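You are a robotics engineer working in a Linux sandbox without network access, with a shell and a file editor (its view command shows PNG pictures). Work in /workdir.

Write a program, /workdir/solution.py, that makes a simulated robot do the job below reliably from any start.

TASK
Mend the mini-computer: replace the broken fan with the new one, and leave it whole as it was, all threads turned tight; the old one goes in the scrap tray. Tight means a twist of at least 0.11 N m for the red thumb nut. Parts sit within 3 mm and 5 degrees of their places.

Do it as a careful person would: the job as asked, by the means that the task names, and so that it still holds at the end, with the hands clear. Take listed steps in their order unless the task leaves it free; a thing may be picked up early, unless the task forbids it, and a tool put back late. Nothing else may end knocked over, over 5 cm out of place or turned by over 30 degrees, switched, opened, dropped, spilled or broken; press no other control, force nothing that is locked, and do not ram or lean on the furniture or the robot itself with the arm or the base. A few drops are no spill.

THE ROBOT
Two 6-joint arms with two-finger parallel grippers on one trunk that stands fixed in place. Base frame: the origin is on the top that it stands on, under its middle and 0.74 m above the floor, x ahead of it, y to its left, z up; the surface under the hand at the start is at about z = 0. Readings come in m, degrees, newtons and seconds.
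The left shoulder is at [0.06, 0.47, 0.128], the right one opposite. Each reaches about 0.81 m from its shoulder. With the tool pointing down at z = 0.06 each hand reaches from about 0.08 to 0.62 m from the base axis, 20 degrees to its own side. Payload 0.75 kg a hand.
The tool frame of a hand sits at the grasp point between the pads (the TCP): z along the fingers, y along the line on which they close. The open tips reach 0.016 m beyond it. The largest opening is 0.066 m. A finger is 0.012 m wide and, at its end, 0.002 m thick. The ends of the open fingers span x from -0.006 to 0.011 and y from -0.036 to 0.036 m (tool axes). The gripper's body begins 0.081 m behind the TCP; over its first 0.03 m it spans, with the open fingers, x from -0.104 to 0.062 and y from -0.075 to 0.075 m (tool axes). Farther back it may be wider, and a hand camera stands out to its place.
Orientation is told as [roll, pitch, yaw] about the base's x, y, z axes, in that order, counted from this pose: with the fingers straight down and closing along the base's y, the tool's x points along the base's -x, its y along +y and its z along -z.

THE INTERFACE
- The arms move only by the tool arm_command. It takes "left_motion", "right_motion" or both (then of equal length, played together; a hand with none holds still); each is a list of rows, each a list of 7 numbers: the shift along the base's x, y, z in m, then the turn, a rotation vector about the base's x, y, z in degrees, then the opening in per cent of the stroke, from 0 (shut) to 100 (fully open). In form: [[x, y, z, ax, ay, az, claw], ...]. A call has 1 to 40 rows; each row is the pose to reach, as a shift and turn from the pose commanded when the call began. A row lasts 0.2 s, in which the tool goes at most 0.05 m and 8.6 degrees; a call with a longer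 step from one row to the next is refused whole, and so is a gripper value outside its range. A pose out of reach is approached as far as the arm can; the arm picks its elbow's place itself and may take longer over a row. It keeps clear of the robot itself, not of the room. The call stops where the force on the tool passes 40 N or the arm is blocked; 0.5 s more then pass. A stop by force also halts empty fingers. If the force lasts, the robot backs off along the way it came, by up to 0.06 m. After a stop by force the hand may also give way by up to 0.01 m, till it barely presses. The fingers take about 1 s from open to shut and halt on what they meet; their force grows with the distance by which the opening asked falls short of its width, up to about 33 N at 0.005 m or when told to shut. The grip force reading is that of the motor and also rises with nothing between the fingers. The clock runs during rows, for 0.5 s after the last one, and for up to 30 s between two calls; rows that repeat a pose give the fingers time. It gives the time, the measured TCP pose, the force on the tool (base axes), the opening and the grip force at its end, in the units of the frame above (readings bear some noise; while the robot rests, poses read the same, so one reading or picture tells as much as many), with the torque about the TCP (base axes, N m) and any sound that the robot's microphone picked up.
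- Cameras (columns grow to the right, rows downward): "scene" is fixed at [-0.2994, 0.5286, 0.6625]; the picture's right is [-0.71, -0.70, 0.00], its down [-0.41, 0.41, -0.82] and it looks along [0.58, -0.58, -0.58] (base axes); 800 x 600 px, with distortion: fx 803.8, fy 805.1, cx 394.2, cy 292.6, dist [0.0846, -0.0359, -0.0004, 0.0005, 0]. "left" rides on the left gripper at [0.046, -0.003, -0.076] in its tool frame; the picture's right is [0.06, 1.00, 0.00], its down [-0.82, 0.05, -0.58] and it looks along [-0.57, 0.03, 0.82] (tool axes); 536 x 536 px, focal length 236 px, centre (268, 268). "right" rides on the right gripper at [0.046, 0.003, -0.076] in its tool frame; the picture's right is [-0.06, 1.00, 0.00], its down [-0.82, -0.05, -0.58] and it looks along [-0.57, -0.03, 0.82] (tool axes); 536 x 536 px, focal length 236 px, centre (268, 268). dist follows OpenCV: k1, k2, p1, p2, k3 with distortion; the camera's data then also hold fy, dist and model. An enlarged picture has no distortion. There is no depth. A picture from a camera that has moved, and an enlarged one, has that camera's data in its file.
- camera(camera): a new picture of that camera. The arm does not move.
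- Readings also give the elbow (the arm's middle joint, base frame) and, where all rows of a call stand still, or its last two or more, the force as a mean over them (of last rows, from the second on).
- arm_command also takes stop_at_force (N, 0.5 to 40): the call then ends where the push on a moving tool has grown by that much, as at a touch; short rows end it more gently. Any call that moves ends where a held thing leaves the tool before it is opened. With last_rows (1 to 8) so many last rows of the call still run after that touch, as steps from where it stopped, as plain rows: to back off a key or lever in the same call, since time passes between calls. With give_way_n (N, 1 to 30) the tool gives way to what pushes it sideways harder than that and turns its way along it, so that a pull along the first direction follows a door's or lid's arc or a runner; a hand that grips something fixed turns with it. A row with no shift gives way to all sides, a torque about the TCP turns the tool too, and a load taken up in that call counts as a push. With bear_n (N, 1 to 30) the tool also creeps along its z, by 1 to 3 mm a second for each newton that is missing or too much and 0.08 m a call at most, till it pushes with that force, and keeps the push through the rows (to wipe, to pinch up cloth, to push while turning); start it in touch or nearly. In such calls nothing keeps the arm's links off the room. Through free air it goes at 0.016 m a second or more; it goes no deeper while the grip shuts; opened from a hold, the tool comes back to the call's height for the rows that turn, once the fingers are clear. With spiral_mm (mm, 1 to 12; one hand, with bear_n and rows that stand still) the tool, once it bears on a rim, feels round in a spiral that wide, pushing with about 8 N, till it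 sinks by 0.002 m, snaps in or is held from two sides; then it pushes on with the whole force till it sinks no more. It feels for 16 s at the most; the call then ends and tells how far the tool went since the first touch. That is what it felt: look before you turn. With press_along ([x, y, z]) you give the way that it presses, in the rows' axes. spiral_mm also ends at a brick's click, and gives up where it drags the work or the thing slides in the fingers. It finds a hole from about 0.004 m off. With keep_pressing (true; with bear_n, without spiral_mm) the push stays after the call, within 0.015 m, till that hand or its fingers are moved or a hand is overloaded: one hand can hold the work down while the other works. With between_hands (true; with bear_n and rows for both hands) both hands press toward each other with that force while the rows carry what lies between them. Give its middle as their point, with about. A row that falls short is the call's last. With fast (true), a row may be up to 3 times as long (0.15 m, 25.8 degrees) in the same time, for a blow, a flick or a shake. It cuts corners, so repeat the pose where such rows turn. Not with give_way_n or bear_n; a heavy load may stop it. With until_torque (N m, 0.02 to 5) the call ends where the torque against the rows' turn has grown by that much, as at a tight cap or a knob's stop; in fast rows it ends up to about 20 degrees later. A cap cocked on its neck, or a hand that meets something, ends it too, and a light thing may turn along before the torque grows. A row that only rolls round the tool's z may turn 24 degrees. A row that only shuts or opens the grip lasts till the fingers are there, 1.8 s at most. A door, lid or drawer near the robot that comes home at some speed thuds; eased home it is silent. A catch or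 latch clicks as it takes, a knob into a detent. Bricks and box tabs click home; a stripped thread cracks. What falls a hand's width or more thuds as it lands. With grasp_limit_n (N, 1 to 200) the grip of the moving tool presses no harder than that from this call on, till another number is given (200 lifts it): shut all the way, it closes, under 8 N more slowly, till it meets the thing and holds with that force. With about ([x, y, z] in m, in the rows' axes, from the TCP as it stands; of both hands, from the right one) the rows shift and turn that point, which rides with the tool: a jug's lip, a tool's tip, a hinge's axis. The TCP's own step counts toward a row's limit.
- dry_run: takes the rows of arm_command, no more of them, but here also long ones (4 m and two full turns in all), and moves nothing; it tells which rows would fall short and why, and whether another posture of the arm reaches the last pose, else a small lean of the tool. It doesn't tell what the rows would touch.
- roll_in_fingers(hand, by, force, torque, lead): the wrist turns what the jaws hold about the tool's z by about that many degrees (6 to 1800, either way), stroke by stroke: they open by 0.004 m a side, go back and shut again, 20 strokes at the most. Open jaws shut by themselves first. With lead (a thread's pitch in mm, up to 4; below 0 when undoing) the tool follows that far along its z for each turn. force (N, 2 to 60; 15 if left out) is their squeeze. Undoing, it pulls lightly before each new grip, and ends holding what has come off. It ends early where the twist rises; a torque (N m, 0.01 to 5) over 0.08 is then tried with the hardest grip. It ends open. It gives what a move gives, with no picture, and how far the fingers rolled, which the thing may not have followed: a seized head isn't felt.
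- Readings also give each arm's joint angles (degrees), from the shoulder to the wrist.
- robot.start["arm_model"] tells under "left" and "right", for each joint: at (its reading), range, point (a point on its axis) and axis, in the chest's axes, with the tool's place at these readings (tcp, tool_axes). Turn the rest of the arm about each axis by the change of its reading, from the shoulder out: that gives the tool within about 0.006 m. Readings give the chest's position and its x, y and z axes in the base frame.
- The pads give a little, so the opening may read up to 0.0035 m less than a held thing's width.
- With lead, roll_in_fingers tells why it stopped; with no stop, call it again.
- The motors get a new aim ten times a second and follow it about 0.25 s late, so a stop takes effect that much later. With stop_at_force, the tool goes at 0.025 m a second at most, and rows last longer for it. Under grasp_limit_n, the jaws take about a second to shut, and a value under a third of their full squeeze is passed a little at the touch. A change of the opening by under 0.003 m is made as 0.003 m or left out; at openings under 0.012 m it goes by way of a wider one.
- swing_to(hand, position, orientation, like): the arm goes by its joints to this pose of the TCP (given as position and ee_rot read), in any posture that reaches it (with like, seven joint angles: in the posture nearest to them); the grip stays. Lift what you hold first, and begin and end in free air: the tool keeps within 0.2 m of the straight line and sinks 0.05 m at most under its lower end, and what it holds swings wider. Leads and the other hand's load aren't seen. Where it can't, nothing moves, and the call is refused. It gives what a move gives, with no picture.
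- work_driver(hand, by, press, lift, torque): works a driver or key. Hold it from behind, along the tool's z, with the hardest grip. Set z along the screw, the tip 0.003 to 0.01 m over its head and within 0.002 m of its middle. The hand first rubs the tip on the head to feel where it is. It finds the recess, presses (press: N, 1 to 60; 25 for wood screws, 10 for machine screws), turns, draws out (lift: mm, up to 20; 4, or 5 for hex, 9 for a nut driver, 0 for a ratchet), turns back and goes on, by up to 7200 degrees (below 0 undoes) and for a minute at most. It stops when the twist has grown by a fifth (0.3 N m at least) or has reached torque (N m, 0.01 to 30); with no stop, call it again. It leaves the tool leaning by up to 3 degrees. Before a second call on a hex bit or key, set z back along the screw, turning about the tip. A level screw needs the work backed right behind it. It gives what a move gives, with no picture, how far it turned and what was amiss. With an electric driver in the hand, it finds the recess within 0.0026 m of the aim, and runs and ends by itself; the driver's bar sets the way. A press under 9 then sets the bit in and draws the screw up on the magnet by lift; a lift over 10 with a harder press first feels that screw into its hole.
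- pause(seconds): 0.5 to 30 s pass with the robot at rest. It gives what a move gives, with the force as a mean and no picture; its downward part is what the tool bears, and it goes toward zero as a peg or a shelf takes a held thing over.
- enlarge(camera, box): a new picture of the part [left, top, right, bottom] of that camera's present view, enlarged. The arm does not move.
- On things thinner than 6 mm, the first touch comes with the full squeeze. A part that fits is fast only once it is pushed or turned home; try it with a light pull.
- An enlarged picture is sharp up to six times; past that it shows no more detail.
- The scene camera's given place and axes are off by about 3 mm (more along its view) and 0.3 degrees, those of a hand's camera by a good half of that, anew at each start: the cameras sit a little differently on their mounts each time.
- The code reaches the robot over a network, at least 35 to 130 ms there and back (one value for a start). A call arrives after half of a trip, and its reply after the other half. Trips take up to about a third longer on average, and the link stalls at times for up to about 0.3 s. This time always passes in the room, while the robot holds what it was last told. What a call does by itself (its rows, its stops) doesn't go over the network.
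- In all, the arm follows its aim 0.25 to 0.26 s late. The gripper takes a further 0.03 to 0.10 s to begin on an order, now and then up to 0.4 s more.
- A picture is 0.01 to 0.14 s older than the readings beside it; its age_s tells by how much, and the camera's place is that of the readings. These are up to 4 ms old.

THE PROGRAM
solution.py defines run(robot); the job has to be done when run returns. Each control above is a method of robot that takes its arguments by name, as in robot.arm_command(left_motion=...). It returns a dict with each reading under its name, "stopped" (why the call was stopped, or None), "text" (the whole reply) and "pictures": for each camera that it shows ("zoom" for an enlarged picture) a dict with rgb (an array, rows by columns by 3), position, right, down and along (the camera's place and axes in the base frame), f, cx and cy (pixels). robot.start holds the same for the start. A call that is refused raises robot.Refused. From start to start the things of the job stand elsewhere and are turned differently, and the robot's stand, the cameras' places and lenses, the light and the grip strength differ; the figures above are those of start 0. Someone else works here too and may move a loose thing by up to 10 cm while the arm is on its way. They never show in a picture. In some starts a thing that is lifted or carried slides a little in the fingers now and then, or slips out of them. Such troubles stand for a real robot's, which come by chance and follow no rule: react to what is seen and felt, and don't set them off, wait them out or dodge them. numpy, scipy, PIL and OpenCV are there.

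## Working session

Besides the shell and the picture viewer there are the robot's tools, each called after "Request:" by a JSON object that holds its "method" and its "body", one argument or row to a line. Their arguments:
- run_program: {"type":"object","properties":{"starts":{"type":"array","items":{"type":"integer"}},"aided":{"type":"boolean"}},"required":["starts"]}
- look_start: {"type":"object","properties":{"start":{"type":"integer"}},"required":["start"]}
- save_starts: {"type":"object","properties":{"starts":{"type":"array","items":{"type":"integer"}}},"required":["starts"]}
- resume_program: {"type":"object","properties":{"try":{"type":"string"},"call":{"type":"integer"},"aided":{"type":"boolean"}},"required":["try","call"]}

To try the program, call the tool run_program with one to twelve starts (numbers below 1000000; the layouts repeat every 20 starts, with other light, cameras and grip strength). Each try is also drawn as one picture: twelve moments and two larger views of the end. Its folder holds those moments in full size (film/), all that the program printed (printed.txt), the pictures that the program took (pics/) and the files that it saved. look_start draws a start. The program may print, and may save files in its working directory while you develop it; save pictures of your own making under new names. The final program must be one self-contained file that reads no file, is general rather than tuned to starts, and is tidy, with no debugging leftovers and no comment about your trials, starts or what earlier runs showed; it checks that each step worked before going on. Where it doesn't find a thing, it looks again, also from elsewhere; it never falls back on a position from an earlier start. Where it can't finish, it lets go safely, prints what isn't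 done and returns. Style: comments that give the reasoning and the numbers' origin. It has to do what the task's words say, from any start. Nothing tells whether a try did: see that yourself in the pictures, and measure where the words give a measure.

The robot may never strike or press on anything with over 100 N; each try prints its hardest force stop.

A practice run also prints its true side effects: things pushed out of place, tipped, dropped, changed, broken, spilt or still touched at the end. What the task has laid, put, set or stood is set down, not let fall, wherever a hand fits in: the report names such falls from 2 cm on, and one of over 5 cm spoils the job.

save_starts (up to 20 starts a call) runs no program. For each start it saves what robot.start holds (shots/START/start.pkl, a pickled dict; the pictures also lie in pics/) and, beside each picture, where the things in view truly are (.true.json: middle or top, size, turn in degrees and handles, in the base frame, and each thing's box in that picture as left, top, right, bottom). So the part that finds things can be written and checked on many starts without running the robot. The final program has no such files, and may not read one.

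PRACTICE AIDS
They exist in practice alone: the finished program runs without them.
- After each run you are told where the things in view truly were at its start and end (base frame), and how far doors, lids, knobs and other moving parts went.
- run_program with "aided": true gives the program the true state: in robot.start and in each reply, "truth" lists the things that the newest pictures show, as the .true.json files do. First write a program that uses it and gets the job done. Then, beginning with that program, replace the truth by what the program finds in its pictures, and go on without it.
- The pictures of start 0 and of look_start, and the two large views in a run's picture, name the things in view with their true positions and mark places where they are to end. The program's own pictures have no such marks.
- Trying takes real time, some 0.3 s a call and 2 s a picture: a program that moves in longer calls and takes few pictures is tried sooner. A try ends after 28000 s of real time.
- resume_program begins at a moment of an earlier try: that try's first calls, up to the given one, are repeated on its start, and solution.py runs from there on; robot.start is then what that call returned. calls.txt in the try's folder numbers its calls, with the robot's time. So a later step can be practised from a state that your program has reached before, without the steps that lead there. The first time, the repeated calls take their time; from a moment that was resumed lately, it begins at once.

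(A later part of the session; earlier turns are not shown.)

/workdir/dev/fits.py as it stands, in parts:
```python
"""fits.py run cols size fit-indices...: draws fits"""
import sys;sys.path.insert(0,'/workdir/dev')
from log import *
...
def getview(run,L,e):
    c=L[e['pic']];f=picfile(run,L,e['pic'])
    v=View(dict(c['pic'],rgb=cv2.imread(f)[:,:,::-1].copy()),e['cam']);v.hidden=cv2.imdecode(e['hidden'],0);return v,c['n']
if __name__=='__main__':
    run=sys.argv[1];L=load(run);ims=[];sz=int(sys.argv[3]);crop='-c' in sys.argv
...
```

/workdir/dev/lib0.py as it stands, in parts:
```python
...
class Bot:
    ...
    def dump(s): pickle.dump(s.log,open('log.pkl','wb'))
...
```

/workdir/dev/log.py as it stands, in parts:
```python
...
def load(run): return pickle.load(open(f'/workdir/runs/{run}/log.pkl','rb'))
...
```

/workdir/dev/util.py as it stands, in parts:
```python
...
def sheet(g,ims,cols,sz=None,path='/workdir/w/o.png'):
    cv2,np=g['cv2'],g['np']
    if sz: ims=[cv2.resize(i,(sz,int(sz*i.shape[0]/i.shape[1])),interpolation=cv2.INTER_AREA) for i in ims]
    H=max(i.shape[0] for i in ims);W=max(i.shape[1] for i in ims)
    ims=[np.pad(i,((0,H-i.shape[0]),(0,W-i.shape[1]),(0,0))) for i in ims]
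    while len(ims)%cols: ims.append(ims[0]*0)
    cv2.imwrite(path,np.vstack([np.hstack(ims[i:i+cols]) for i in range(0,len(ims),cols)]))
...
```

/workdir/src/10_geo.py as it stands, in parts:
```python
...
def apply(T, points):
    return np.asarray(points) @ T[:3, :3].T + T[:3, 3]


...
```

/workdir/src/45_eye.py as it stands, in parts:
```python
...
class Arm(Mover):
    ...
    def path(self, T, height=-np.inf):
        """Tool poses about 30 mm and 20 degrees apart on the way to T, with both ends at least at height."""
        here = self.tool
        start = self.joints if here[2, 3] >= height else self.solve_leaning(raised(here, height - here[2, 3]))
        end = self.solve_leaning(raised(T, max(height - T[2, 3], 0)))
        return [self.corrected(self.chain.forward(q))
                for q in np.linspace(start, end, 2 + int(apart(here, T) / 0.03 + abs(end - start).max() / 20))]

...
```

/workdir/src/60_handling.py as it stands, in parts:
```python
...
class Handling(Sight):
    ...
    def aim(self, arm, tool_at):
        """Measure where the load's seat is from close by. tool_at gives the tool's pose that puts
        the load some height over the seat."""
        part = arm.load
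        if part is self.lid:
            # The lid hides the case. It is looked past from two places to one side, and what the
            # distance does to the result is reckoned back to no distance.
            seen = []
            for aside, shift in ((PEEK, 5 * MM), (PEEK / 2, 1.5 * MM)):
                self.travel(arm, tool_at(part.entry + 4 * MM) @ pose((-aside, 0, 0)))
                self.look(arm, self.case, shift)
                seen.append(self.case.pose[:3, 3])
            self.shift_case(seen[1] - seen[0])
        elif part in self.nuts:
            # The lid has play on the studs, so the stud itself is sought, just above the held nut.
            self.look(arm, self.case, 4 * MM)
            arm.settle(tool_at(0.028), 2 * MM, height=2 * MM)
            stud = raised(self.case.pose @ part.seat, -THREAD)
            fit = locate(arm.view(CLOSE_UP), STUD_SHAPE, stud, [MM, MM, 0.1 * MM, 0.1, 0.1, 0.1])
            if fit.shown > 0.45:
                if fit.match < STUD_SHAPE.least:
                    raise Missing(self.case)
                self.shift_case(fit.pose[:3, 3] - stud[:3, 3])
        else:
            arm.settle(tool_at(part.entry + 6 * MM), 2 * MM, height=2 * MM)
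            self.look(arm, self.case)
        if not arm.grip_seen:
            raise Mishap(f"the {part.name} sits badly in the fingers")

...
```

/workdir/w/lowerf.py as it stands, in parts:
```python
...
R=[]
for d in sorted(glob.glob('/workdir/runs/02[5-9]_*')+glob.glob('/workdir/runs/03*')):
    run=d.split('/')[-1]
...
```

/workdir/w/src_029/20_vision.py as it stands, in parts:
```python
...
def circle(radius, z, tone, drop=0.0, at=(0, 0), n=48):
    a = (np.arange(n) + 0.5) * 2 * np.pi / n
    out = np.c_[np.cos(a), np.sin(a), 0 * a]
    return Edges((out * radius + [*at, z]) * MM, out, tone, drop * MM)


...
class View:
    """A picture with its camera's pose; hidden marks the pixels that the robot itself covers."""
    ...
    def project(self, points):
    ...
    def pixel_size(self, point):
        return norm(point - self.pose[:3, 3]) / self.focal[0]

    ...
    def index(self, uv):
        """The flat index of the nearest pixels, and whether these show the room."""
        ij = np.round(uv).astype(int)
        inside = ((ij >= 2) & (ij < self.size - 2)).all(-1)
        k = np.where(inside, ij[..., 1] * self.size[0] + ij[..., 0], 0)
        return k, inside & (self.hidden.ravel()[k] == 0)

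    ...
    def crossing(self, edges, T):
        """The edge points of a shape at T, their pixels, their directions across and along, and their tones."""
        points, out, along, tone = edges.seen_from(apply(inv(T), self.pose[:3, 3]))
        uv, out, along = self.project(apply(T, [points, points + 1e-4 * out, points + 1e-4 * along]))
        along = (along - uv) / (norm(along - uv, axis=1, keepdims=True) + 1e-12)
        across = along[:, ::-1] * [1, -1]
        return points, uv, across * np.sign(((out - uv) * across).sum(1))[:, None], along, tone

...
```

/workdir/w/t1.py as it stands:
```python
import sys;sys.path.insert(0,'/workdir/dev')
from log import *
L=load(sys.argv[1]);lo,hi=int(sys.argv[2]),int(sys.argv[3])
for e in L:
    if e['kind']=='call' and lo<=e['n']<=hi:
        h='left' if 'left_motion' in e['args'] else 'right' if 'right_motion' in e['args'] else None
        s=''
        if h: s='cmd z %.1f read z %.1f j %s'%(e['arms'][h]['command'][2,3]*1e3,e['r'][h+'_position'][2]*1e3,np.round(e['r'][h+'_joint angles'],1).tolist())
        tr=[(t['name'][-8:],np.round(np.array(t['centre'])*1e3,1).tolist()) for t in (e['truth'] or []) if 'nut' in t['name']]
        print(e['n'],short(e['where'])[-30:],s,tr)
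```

```bash
cd /workdir; export OMP_NUM_THREADS=1 OPENBLAS_NUM_THREADS=1; python3 dev/log.py 030_start314 775 850 | cut -c1-170; python3 w/t1.py 030_start314 800 812 | cut -c1-220
```

```text
775 t905 screw_on/fetch/overlook/travel l 12 (254.1 67.7 152.7 y-73.5 t3.0) F [0, 0, -3] Tz 0.01 w65.6   
   776 fit#1358 rew_on/fetch/overlook/look LID (251.8 72.6 42.0 y-26.8 t0.3) d [2.4, -4.7, 0.0, -0.3, -0.0, 0.8] m0.86 s0.93
777 t906 take/grip/approach/set_fingers l 1 (254.1 67.8 153.9 y-73.8 t3.1) F [1, -3, -1] Tz 0.00 w35.6   
778 t908 take/grip/approach/travel l 6 (104.8 139.2 95.8 y-71.5 t2.7) F [2, -5, 0] Tz 0.00 w35.6   
779 t909 take/grip/approach/travel l 1 (107.2 142.1 64.7 y-70.5 t2.6) F [0, 0, 2] Tz 0.05 w35.6   
   780 fit#1365 take/grip/approach/look NUT (105.6 140.6 0.3 y-70.8 t0.0) d [0.2, 0.0, 0.3, -0.0, -0.0, 0.2] m0.88 s1.00
781 t910 fetch/take/grip/approach l 1 (106.8 139.7 43.2 y-70.6 t2.7) F [0, 0, 2] Tz 0.07 w35.6   
   782 fit#1369 take/grip/approach/look NUT (105.3 140.4 0.0 y-70.8 t0.0) d [-0.4, -0.2, 0.0, 0.0, 0.0, -0.0] m0.79 s1.00
783 t912 fetch/take/grip/settle l 1 (104.6 139.7 35.1 y-70.8 t2.6) F [0, -1, 2] Tz 0.05 w35.6   
784 t913 fetch/take/grip/settle l 2 (104.9 140.0 21.0 y-70.8 t2.6) F [0, 0, 2] Tz 0.01 w35.6   
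785 t913 fetch/take/grip/relax l 1 (104.8 140.6 20.4 y-70.6 t2.6) F [0, 0, 0] Tz 0.00 w35.6   
786 t914 take/grip/shut_on/set_fingers l 1 (104.8 140.5 20.4 y-70.6 t2.6) F [-1, 0, -1] Tz -0.01 w16.7   
787 t916 screw_on/fetch/take/lift l 3 (103.8 141.8 28.6 y-70.7 t2.4) F [0, 0, -4] Tz -0.04 w16.7   
788 t917 screw_on/fetch/take/lift l 2 (105.0 141.3 41.1 y-70.7 t2.4) F [0, 0, -4] Tz -0.06 w16.7   
   789 fit#1382 ake/lift/view/inspect_load NUT (104.8 141.0 20.0 y-70.8 t0.1) d [-0.2, 0.0, -0.7, 0.2, -0.1, -0.0] m0.85 s0.77
790 t918 screw_on/enter/travel l 2 (105.2 141.4 92.6 y-70.3 t2.5) F [0, -1, -3] Tz -0.04 w16.7   
791 t920 screw_on/enter/travel l 8 (173.9 48.8 96.2 y-116.4 t2.2) F [-2, 5, -1] Tz -0.01 w16.7   
   792 fit#1388 ter/look/view/inspect_load NUT (173.7 48.5 77.1 y-116.6 t0.0) d [0.2, -0.2, -0.2, -0.1, -0.1, -0.0] m0.85 s0.80
   792 fit#1389 screw_on/enter/look LID (251.8 68.3 41.1 y-27.2 t0.3) d [0.0, -4.9, -0.9, 0.3, 0.1, -0.4] m0.99 s0.49
   793 fit#1391 aim/look/view/inspect_load NUT (173.7 48.4 77.9 y-116.6 t0.6) d [-0.0, -0.1, -0.1, -0.1, -0.2, 0.0] m0.90 s0.80
   793 fit#1392 screw_on/enter/aim/look LID (251.8 68.4 41.9 y-27.0 t0.0) d [-0.1, 0.5, -0.1, 0.0, -0.0, 0.2] m0.99 s0.49
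794 t922 screw_on/enter/aim/settle l 1 (174.5 43.6 102.4 y-117.0 t2.1) F [-1, 5, 0] Tz 0.00 w16.7   
795 t923 screw_on/enter/aim/settle l 1 (173.6 43.3 96.6 y-117.1 t1.7) F [0, 0, 2] Tz 0.00 w16.7   
   796 fit#1398 nter/aim/view/inspect_load NUT (173.0 42.2 77.2 y-117.3 t0.3) d [-0.3, -0.8, -1.1, -0.1, -0.3, 0.0] m0.84 s0.88
   796 fit#1399 screw_on/enter/aim STUD (171.8 39.7 45.0 y-27.0 t0.0) d [-2.0, -3.4, -0.0, -0.0, -0.0, 0.0] m0.67 s0.50
797 t925 screw_on/enter l 2 (171.4 40.1 81.1 y-116.8 t1.7) F [0, 0, 2] Tz 0.00 w16.7   
798 t925 screw_on/enter/settle l 1 (171.2 40.6 74.7 y-116.9 t1.6) F [-1, 0, 1] Tz 0.03 w16.7   
799 t926 screw_on/enter/settle l 1 (171.3 40.1 80.7 y-116.9 t1.7) F [0, 1, -3] Tz 0.00 w16.7   
800 t927 screw_on/enter/settle l 1 (171.2 40.4 76.9 y-116.8 t1.7) F [0, 0, 2] Tz -0.03 w16.7   
801 t928 screw_on/enter/settle l 1 (173.7 40.3 79.9 y-116.8 t1.8) F [-1, 0, -4] Tz 0.00 w16.7   
802 t928 screw_on/enter/settle l 1 (173.4 40.5 76.4 y-116.7 t1.8) F [0, 0, 2] Tz 0.00 w16.7   
803 t929 screw_on/enter/settle l 1 (172.6 41.7 78.8 y-116.9 t1.7) F [1, -4, -2] Tz -0.05 w16.7   
804 t930 screw_on/enter/settle l 1 (172.5 41.0 74.3 y-116.7 t1.6) F [0, 0, 2] Tz -0.01 w16.7   
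805 t931 screw_on/enter/lower l 1 (172.4 41.0 73.1 y-116.6 t1.7) F [0, 0, 9] Tz 0.03 w16.7   
806 t932 screw_on/enter/lower l 1 (172.3 40.4 72.6 y-116.8 t1.6) F [-1, 0, 15] Tz 0.02 w16.7   
   807 fit#1421 eat/look/view/inspect_load NUT (171.6 39.2 53.1 y-117.0 t0.1) d [-0.0, -0.1, -0.2, 0.2, -0.1, 0.0] m0.85 s0.80
   807 fit#1422 nter/height_over_seat/look LID (251.8 67.7 41.9 y-27.4 t0.1) d [1.9, 2.7, -0.1, 0.0, 0.1, -0.5] m0.96 s0.25
808 t933 screw_on/enter l 3 (174.1 44.0 77.0 y-117.1 t1.3) F [2, -6, -1] Tz 0.03 w16.7   
   809 fit#1426 aim/look/view/inspect_load NUT (173.3 42.9 57.4 y-117.3 t0.5) d [0.0, 0.0, -0.0, 0.1, -0.0, -0.0] m0.87 s0.80
   809 fit#1427 screw_on/enter/aim/look LID (252.3 67.4 41.7 y-27.4 t0.1) d [0.5, -0.3, -0.3, -0.1, -0.1, 0.0] m1.00 s0.35
810 t935 screw_on/enter/aim/settle l 3 (175.0 43.6 100.7 y-117.5 t1.4) F [1, -1, -4] Tz -0.01 w16.7   
811 t936 screw_on/enter/aim/settle l 1 (174.6 43.5 99.3 y-117.1 t1.5) F [1, -5, 1] Tz -0.03 w16.7   
812 t936 screw_on/enter/aim/settle l 1 (174.1 45.2 101.5 y-117.2 t1.4) F [0, -1, -4] Tz 0.01 w16.7   
813 t937 screw_on/enter/aim/settle l 1 (174.0 44.7 97.1 y-117.3 t1.4) F [1, 0, 3] Tz -0.04 w16.7   
   814 fit#1437 nter/aim/view/inspect_load NUT (173.1 42.9 77.3 y-117.5 t0.3) d [-0.2, -0.4, -0.7, 0.5, -0.1, 0.0] m0.88 s0.90
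   814 fit#1438 screw_on/enter/aim STUD (174.3 43.3 45.0 y-27.4 t0.0) d [0.2, 0.6, -0.0, -0.0, -0.0, -0.0] m0.50 s0.67
815 t939 screw_on/enter l 2 (174.2 44.6 80.0 y-117.3 t1.4) F [-1, 0, 2] Tz 0.02 w16.7   
816 t940 screw_on/enter/settle l 1 (174.1 44.8 75.1 y-117.3 t1.4) F [0, -1, 2] Tz 0.01 w16.7   
817 t940 screw_on/enter/settle l 1 (174.5 44.3 80.5 y-117.4 t1.4) F [0, 0, -3] Tz -0.03 w16.7   
818 t941 screw_on/enter/settle l 1 (175.9 45.3 75.5 y-116.9 t1.1) F [0, -1, 2] Tz -0.03 w16.7   
819 t942 screw_on/enter/settle l 1 (175.3 46.1 82.6 y-117.1 t1.4) F [0, -1, -3] Tz 0.02 w16.7   
820 t943 screw_on/enter/settle l 1 (175.0 46.6 76.4 y-117.5 t1.3) F [1, 0, 1] Tz 0.01 w16.7   
821 t944 screw_on/enter/settle l 1 (176.5 44.7 81.8 y-117.5 t1.4) F [0, 3, -1] Tz -0.01 w16.7   
822 t944 screw_on/enter/settle l 1 (175.9 44.1 76.9 y-117.1 t1.5) F [1, 0, 2] Tz -0.04 w16.7   
823 t945 screw_on/enter/settle l 1 (175.6 45.0 81.9 y-117.4 t1.3) F [0, -1, -3] Tz 0.01 w16.7   
824 t946 screw_on/enter/settle l 1 (175.6 45.4 77.8 y-117.4 t1.4) F [0, -1, 2] Tz -0.03 w16.7   
825 t947 screw_on/enter/settle l 1 (175.6 45.3 81.7 y-117.4 t1.2) F [0, -3, -3] Tz -0.02 w16.7   
826 t948 screw_on/enter/settle l 1 (175.2 46.0 75.5 y-117.1 t1.3) F [0, -1, 2] Tz -0.01 w16.7   
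827 t948 screw_on/enter/lower l 1 (175.3 45.5 73.0 y-117.5 t1.3) F [0, 1, 6] Tz 0.03 w16.7   
828 t949 screw_on/enter/lower l 1 (175.4 45.0 72.9 y-117.5 t1.4) F [0, 2, 15] Tz -0.02 w16.7   
   829 fit#1468 eat/look/view/inspect_load NUT (174.6 43.6 53.8 y-117.7 t0.4) d [0.2, 0.5, 0.7, -0.1, 0.0, 0.0] m0.84 s0.80
   829 fit#1469 nter/height_over_seat/look LID (251.8 67.6 42.2 y-27.5 t0.1) d [-0.7, -0.4, 0.2, -0.1, 0.1, -0.1] m1.00 s0.34
830 t951 screw_on/enter l 2 (174.3 45.9 77.7 y-117.3 t1.5) F [0, 0, -4] Tz 0.02 w16.7   
   831 fit#1473 aim/look/view/inspect_load NUT (173.7 44.7 58.5 y-117.5 t0.2) d [0.1, 0.1, 0.1, 0.0, -0.1, 0.0] m0.88 s0.80
   831 fit#1474 screw_on/enter/aim/look LID (251.9 67.4 41.7 y-27.5 t0.0) d [0.1, -0.2, -0.3, 0.0, -0.0, 0.0] m1.00 s0.36
832 t953 screw_on/enter/aim/settle l 3 (175.0 45.1 101.0 y-117.3 t1.3) F [0, -1, -4] Tz -0.01 w16.7   
833 t954 screw_on/enter/aim/settle l 1 (173.0 44.1 96.5 y-117.4 t1.2) F [0, 0, 2] Tz -0.03 w16.7   
   834 fit#1480 nter/aim/view/inspect_load NUT (172.1 42.5 77.2 y-117.6 t0.1) d [-0.1, -0.3, -0.5, 0.3, -0.1, -0.0] m0.89 s0.89
   834 fit#1481 screw_on/enter/aim STUD (171.1 39.9 45.0 y-27.5 t0.0) d [-2.5, -2.9, 0.0, 0.0, 0.0, 0.0] m0.58 s0.50
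835 t956 screw_on/enter l 2 (172.8 41.8 79.4 y-117.5 t1.1) F [0, -1, 2] Tz 0.00 w16.7   
836 t957 screw_on/enter/settle l 1 (172.8 42.2 73.8 y-117.5 t1.1) F [0, 0, 2] Tz -0.02 w16.7   
837 t957 screw_on/enter/settle l 1 (173.8 40.9 78.6 y-117.2 t1.3) F [0, -1, -4] Tz 0.01 w16.7   
838 t958 screw_on/enter/settle l 1 (173.9 40.6 74.3 y-117.2 t1.7) F [1, -1, 3] Tz 0.01 w16.7   
839 t959 screw_on/enter/settle l 1 (174.3 42.5 79.2 y-117.3 t1.5) F [0, -1, -3] Tz 0.00 w16.7   
840 t960 screw_on/enter/settle l 1 (172.9 42.2 74.5 y-117.2 t1.2) F [0, 0, 3] Tz 0.01 w16.7   
841 t960 screw_on/enter/settle l 1 (173.1 41.4 80.1 y-117.4 t1.4) F [1, -1, -3] Tz 0.04 w16.7   
842 t961 screw_on/enter/settle l 1 (173.2 41.2 73.2 y-117.5 t1.4) F [0, 0, 2] Tz 0.01 w16.7   
843 t962 screw_on/enter/lower l 1 (173.0 41.4 72.6 y-117.5 t1.4) F [-1, 1, 6] Tz 0.00 w16.7   
844 t963 screw_on/enter/lower l 1 (173.3 40.4 72.5 y-117.5 t1.6) F [0, 2, 9] Tz -0.01 w16.7   
   845 fit#1503 eat/look/view/inspect_load NUT (172.6 38.9 53.6 y-117.6 t0.6) d [0.1, 0.4, 0.4, -0.2, -0.0, -0.0] m0.88 s0.80
   845 fit#1504 nter/height_over_seat/look LID (252.0 67.7 42.1 y-27.8 t0.1) d [2.7, 3.2, 0.1, -0.1, -0.0, -0.3] m0.98 s0.26
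846 t965 screw_on/enter l 3 (175.4 44.1 77.0 y-117.8 t1.4) F [0, -3, -2] Tz -0.01 w16.7   
   847 fit#1508 aim/look/view/inspect_load NUT (174.8 43.0 58.2 y-118.0 t0.1) d [0.1, 0.1, 0.2, 0.0, 0.1, 0.0] m0.85 s0.80
   847 fit#1509 screw_on/enter/aim/look LID (251.9 67.5 42.0 y-27.7 t0.1) d [-0.1, -0.3, -0.0, -0.1, -0.0, 0.1] m1.00 s0.36
848 t967 screw_on/enter/aim/settle l 3 (174.0 43.8 102.0 y-117.3 t1.5) F [0, 0, -3] Tz -0.01 w16.7   
849 t968 screw_on/enter/aim/settle l 1 (174.0 43.0 96.8 y-117.3 t1.5) F [0, -1, 3] Tz 0.01 w16.7   
   850 fit#1515 nter/aim/view/inspect_load NUT (173.1 41.3 77.2 y-117.5 t0.5) d [-0.3, -0.5, -0.8, 0.5, -0.1, 0.0] m0.88 s0.90
   850 fit#1516 screw_on/enter/aim STUD (170.8 40.4 45.0 y-27.7 t0.0) d [-2.8, -2.6, 0.0, 0.0, 0.0, 0.0] m0.58 s0.50
800 screw_on/enter/settle cmd z 94.7 read z 76.9 j [76.3, 21.4, 0.0, 90.0, -1.8, 68.7, -39.9] [('humb nut', [170.0, 45.0, 63.0]), ('humb nut', [327.0, 106.0, 52.0])]
801 screw_on/enter/settle cmd z 76.8 read z 79.9 j [76.0, 21.4, 0.0, 89.3, -1.9, 69.7, -40.2] [('humb nut', [173.0, 45.0, 67.0]), ('humb nut', [327.0, 106.0, 52.0])]
802 screw_on/enter/settle cmd z 95.2 read z 76.4 j [76.0, 21.6, 0.0, 89.7, -1.8, 69.1, -40.1] [('humb nut', [172.0, 45.0, 63.0]), ('humb nut', [327.0, 106.0, 52.0])]
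803 screw_on/enter/settle cmd z 76.1 read z 78.8 j [76.1, 21.3, 0.0, 89.8, -1.8, 69.4, -40.2] [('humb nut', [172.0, 46.0, 66.0]), ('humb nut', [327.0, 106.0, 52.0])]
804 screw_on/enter/settle cmd z 93.8 read z 74.3 j [76.1, 21.5, 0.0, 90.3, -1.8, 68.3, -40.0] [('humb nut', [172.0, 45.0, 61.0]), ('humb nut', [327.0, 106.0, 52.0])]
805 screw_on/enter/lower cmd z 75.9 read z 73.1 j [76.1, 21.6, 0.0, 90.3, -1.8, 68.3, -39.9] [('humb nut', [172.0, 46.0, 60.0]), ('humb nut', [327.0, 106.0, 52.0])]
806 screw_on/enter/lower cmd z 72.8 read z 72.6 j [76.1, 21.6, 0.0, 90.5, -1.8, 67.8, -40.1] [('humb nut', [172.0, 45.0, 60.0]), ('humb nut', [327.0, 106.0, 52.0])]
807 ter/height_over_seat/look/view  [('humb nut', [172.0, 45.0, 60.0]), ('humb nut', [327.0, 106.0, 52.0])]
808 screw_on/enter cmd z 69.8 read z 77.0 j [75.6, 21.0, 0.0, 90.6, -1.4, 68.9, -41.0] [('humb nut', [173.0, 49.0, 64.0]), ('humb nut', [327.0, 106.0, 52.0])]
809 enter/aim/look/view  [('humb nut', [173.0, 49.0, 64.0]), ('humb nut', [327.0, 106.0, 52.0])]
810 screw_on/enter/aim/settle cmd z 90.4 read z 100.7 j [75.6, 19.4, 0.0, 88.2, -1.5, 72.5, -41.5] [('humb nut', [174.0, 48.0, 88.0]), ('humb nut', [327.0, 106.0, 52.0])]
811 screw_on/enter/aim/settle cmd z 118.9 read z 99.3 j [75.6, 19.2, 0.0, 88.8, -1.5, 71.7, -41.1] [('humb nut', [173.0, 48.0, 86.0]), ('humb nut', [327.0, 106.0, 52.0])]
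812 screw_on/enter/aim/settle cmd z 110.6 read z 101.5 j [75.6, 19.0, 0.0, 88.6, -1.5, 72.4, -41.2] [('humb nut', [173.0, 49.0, 88.0]), ('humb nut', [327.0, 106.0, 52.0])]
```

```bash
cd /workdir; export OMP_NUM_THREADS=1 OPENBLAS_NUM_THREADS=1; python3 dev/log.py 030_start314 775 1000 | grep -E "STUD|MISHAP|enter/lower" | cut -c1-170; python3 w/t1.py 030_start314 800 960 | grep "enter/lower" | cut -c1-20,90-220; python3 dev/fits.py 030_start314 4 300 1399 1438 1481 1516 -c
```

```text
   796 fit#1399 screw_on/enter/aim STUD (171.8 39.7 45.0 y-27.0 t0.0) d [-2.0, -3.4, -0.0, -0.0, -0.0, 0.0] m0.67 s0.50
805 t931 screw_on/enter/lower l 1 (172.4 41.0 73.1 y-116.6 t1.7) F [0, 0, 9] Tz 0.03 w16.7   
806 t932 screw_on/enter/lower l 1 (172.3 40.4 72.6 y-116.8 t1.6) F [-1, 0, 15] Tz 0.02 w16.7   
   814 fit#1438 screw_on/enter/aim STUD (174.3 43.3 45.0 y-27.4 t0.0) d [0.2, 0.6, -0.0, -0.0, -0.0, -0.0] m0.50 s0.67
827 t948 screw_on/enter/lower l 1 (175.3 45.5 73.0 y-117.5 t1.3) F [0, 1, 6] Tz 0.03 w16.7   
828 t949 screw_on/enter/lower l 1 (175.4 45.0 72.9 y-117.5 t1.4) F [0, 2, 15] Tz -0.02 w16.7   
   834 fit#1481 screw_on/enter/aim STUD (171.1 39.9 45.0 y-27.5 t0.0) d [-2.5, -2.9, 0.0, 0.0, 0.0, 0.0] m0.58 s0.50
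843 t962 screw_on/enter/lower l 1 (173.0 41.4 72.6 y-117.5 t1.4) F [-1, 1, 6] Tz 0.00 w16.7   
844 t963 screw_on/enter/lower l 1 (173.3 40.4 72.5 y-117.5 t1.6) F [0, 2, 9] Tz -0.01 w16.7   
   850 fit#1516 screw_on/enter/aim STUD (170.8 40.4 45.0 y-27.7 t0.0) d [-2.8, -2.6, 0.0, 0.0, 0.0, 0.0] m0.58 s0.50
861 t978 screw_on/enter/lower l 1 (170.2 42.5 72.9 y-117.3 t1.7) F [0, 1, 7] Tz 0.01 w16.7   
862 t979 screw_on/enter/lower l 1 (170.3 42.0 72.9 y-117.4 t1.8) F [-1, 1, 15] Tz 0.05 w16.7   
   868 fit#1555 screw_on/enter/aim STUD (173.4 43.9 45.0 y-27.5 t0.0) d [-0.1, 0.7, -0.0, -0.0, -0.0, 0.0] m0.62 s0.54
871 t987 screw_on/enter/lower l 1 (174.3 47.1 72.9 y-117.6 t1.5) F [0, 0, 6] Tz 0.01 w16.7   
872 t988 screw_on/enter/lower l 1 (174.4 46.6 72.8 y-117.3 t1.8) F [0, 1, 14] Tz -0.04 w16.7   
   878 fit#1578 screw_on/enter/aim STUD (174.3 43.7 45.0 y-27.5 t0.0) d [0.6, 0.7, -0.0, -0.0, -0.0, -0.0] m0.50 s0.75
887 t1000 screw_on/enter/lower l 1 (175.1 44.0 72.7 y-117.4 t1.6) F [0, -1, 4] Tz 0.01 w16.7   
888 t1001 screw_on/enter/lower l 1 (175.1 43.8 72.6 y-117.4 t1.7) F [0, 1, 13] Tz -0.01 w16.7   
   890 MISHAP screw_on/enter ("the thumb nut doesn't go into its place",)
   933 fit#1688 screw_on/enter/aim STUD (174.0 43.5 45.0 y-27.3 t0.0) d [0.5, 0.6, -0.0, 0.0, -0.0, 0.0] m0.54 s1.00
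942 t1055 screw_on/enter/lower l 1 (173.4 43.5 70.7 y-117.3 t2.6) F [1, -1, 2] Tz -0.03 w16.7   
943 t1056 screw_on/enter/lower l 1 (173.5 43.6 69.6 y-117.3 t2.5) F [-1, 2, 11] Tz -0.01 w16.7   
805 screw_on/enter/l.9] [('humb nut', [172.0, 46.0, 60.0]), ('humb nut', [327.0, 106.0, 52.0])]
806 screw_on/enter/l.1] [('humb nut', [172.0, 45.0, 60.0]), ('humb nut', [327.0, 106.0, 52.0])]
827 screw_on/enter/l.7] [('humb nut', [174.0, 50.0, 60.0]), ('humb nut', [327.0, 106.0, 52.0])]
828 screw_on/enter/l.8] [('humb nut', [175.0, 49.0, 60.0]), ('humb nut', [327.0, 106.0, 52.0])]
843 screw_on/enter/l.4] [('humb nut', [172.0, 46.0, 60.0]), ('humb nut', [327.0, 106.0, 52.0])]
844 screw_on/enter/l.4] [('humb nut', [173.0, 44.0, 60.0]), ('humb nut', [327.0, 106.0, 52.0])]
861 screw_on/enter/l.1] [('humb nut', [170.0, 47.0, 60.0]), ('humb nut', [327.0, 106.0, 52.0])]
862 screw_on/enter/l.2] [('humb nut', [170.0, 46.0, 60.0]), ('humb nut', [327.0, 106.0, 52.0])]
871 screw_on/enter/l.2] [('humb nut', [174.0, 51.0, 60.0]), ('humb nut', [327.0, 106.0, 52.0])]
872 screw_on/enter/l.9] [('humb nut', [174.0, 51.0, 60.0]), ('humb nut', [327.0, 106.0, 52.0])]
887 screw_on/enter/l.1] [('humb nut', [174.0, 48.0, 60.0]), ('humb nut', [327.0, 106.0, 52.0])]
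888 screw_on/enter/l.1] [('humb nut', [175.0, 48.0, 60.0]), ('humb nut', [327.0, 106.0, 52.0])]
942 screw_on/enter/l.1] [('humb nut', [173.0, 49.0, 58.0]), ('humb nut', [327.0, 106.0, 52.0])]
943 screw_on/enter/l.0] [('humb nut', [173.0, 49.0, 57.0]), ('humb nut', [327.0, 106.0, 52.0])]
```

View /workdir/w/o.png

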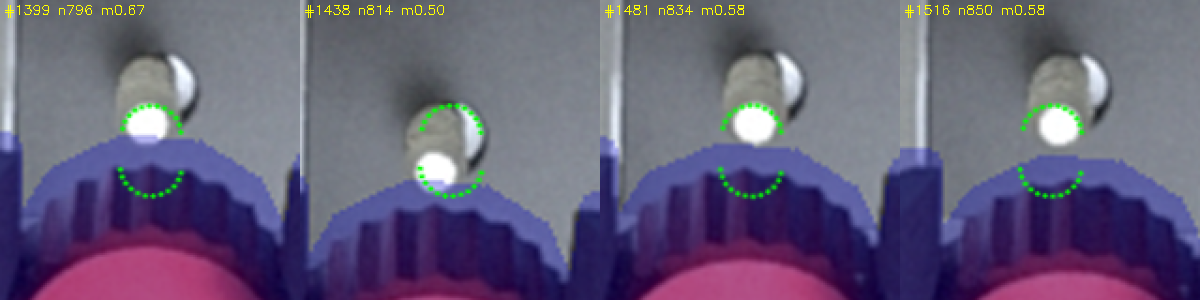

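```bash
cd /workdir; export OMP_NUM_THREADS=1 OPENBLAS_NUM_THREADS=1; cat > w/studs.py <<'E'
import sys;sys.path.insert(0,'/workdir/dev')
from fits import *
D=[]
for r in sorted(glob.glob('/workdir/runs/02[5789]*')+glob.glob('/workdir/runs/03*')):
    r=r.split('/')[-1]
    try: L=load(r)
    except Exception: continue
    for i,e in enumerate(L):
        if e['kind']=='fit' and e['shape']=='STUD_SHAPE':
            v,n=getview(r,L,e)
            # did it go in?
            nxt=[x for x in L[i+1:] if x['kind']=='call' and 'height_over_seat' in x['where']]
            ok=None
            if nxt:
                j=L.index(nxt[0]) if False else [k for k in range(i,len(L)) if L[k] is nxt[0]][0]
                after=[x for x in L[j+1:] if x['kind']=='call'][0];ok='enter' not in after['where']
            D.append(dict(run=r,i=i,n=n,data=v.data,cam=e['cam'],hidden=v.hidden,guess=e['guess'],pose=e['pose'],match=e['match'],shown=e['shown'],ok=ok))
pickle.dump(D,open('/workdir/w/studs.pkl','wb'));print(len(D),sum(d['ok'] is True for d in D),sum(d['ok'] is False for d in D))
E
python3 w/studs.py; cat > w/studs2.py <<'E'
import sys;sys.path.insert(0,'/workdir/dev')
from fits import *
D=pickle.load(open('/workdir/w/studs.pkl','rb'))
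def crop(d,T,E,sz=150,txt=''):
    v=View(d['data'],d['cam']);c=v.project(apply(d['guess'],[0,0,.004]));h=.009/v.pixel_size(d['guess'][:3,3]);k=sz/2/h
    M=np.array([[k,0,sz/2-k*c[0]],[0,k,sz/2-k*c[1]]]);im=cv2.warpAffine(d['data']['rgb'][:,:,::-1].copy(),M,(sz,sz),flags=cv2.INTER_CUBIC);im=(255*(im/255)**.8).astype(np.uint8)
    for a in v.crossing(E,T)[1]:
        p=M@[*a,1];cv2.circle(im,(int(p[0]*16),int(p[1]*16)),10,(0,255,0),-1,cv2.LINE_AA,4)
    cv2.putText(im,txt,(2,10),0,.35,(0,255,255));return im
if __name__=='__main__':
    lo,hi=int(sys.argv[1]),int(sys.argv[2])
    sheet(G,[crop(d,d['pose'],G['STUD_SHAPE'].edges,txt='%d %s m%.2f s%.2f'%(i,{True:'ok',False:'NO',None:'?'}[d['ok']],d['match'],d['shown'])) for i,d in enumerate(D) if lo<=i<hi],10)
E
python3 w/studs2.py 70 140
```

```text
120 98 22
```

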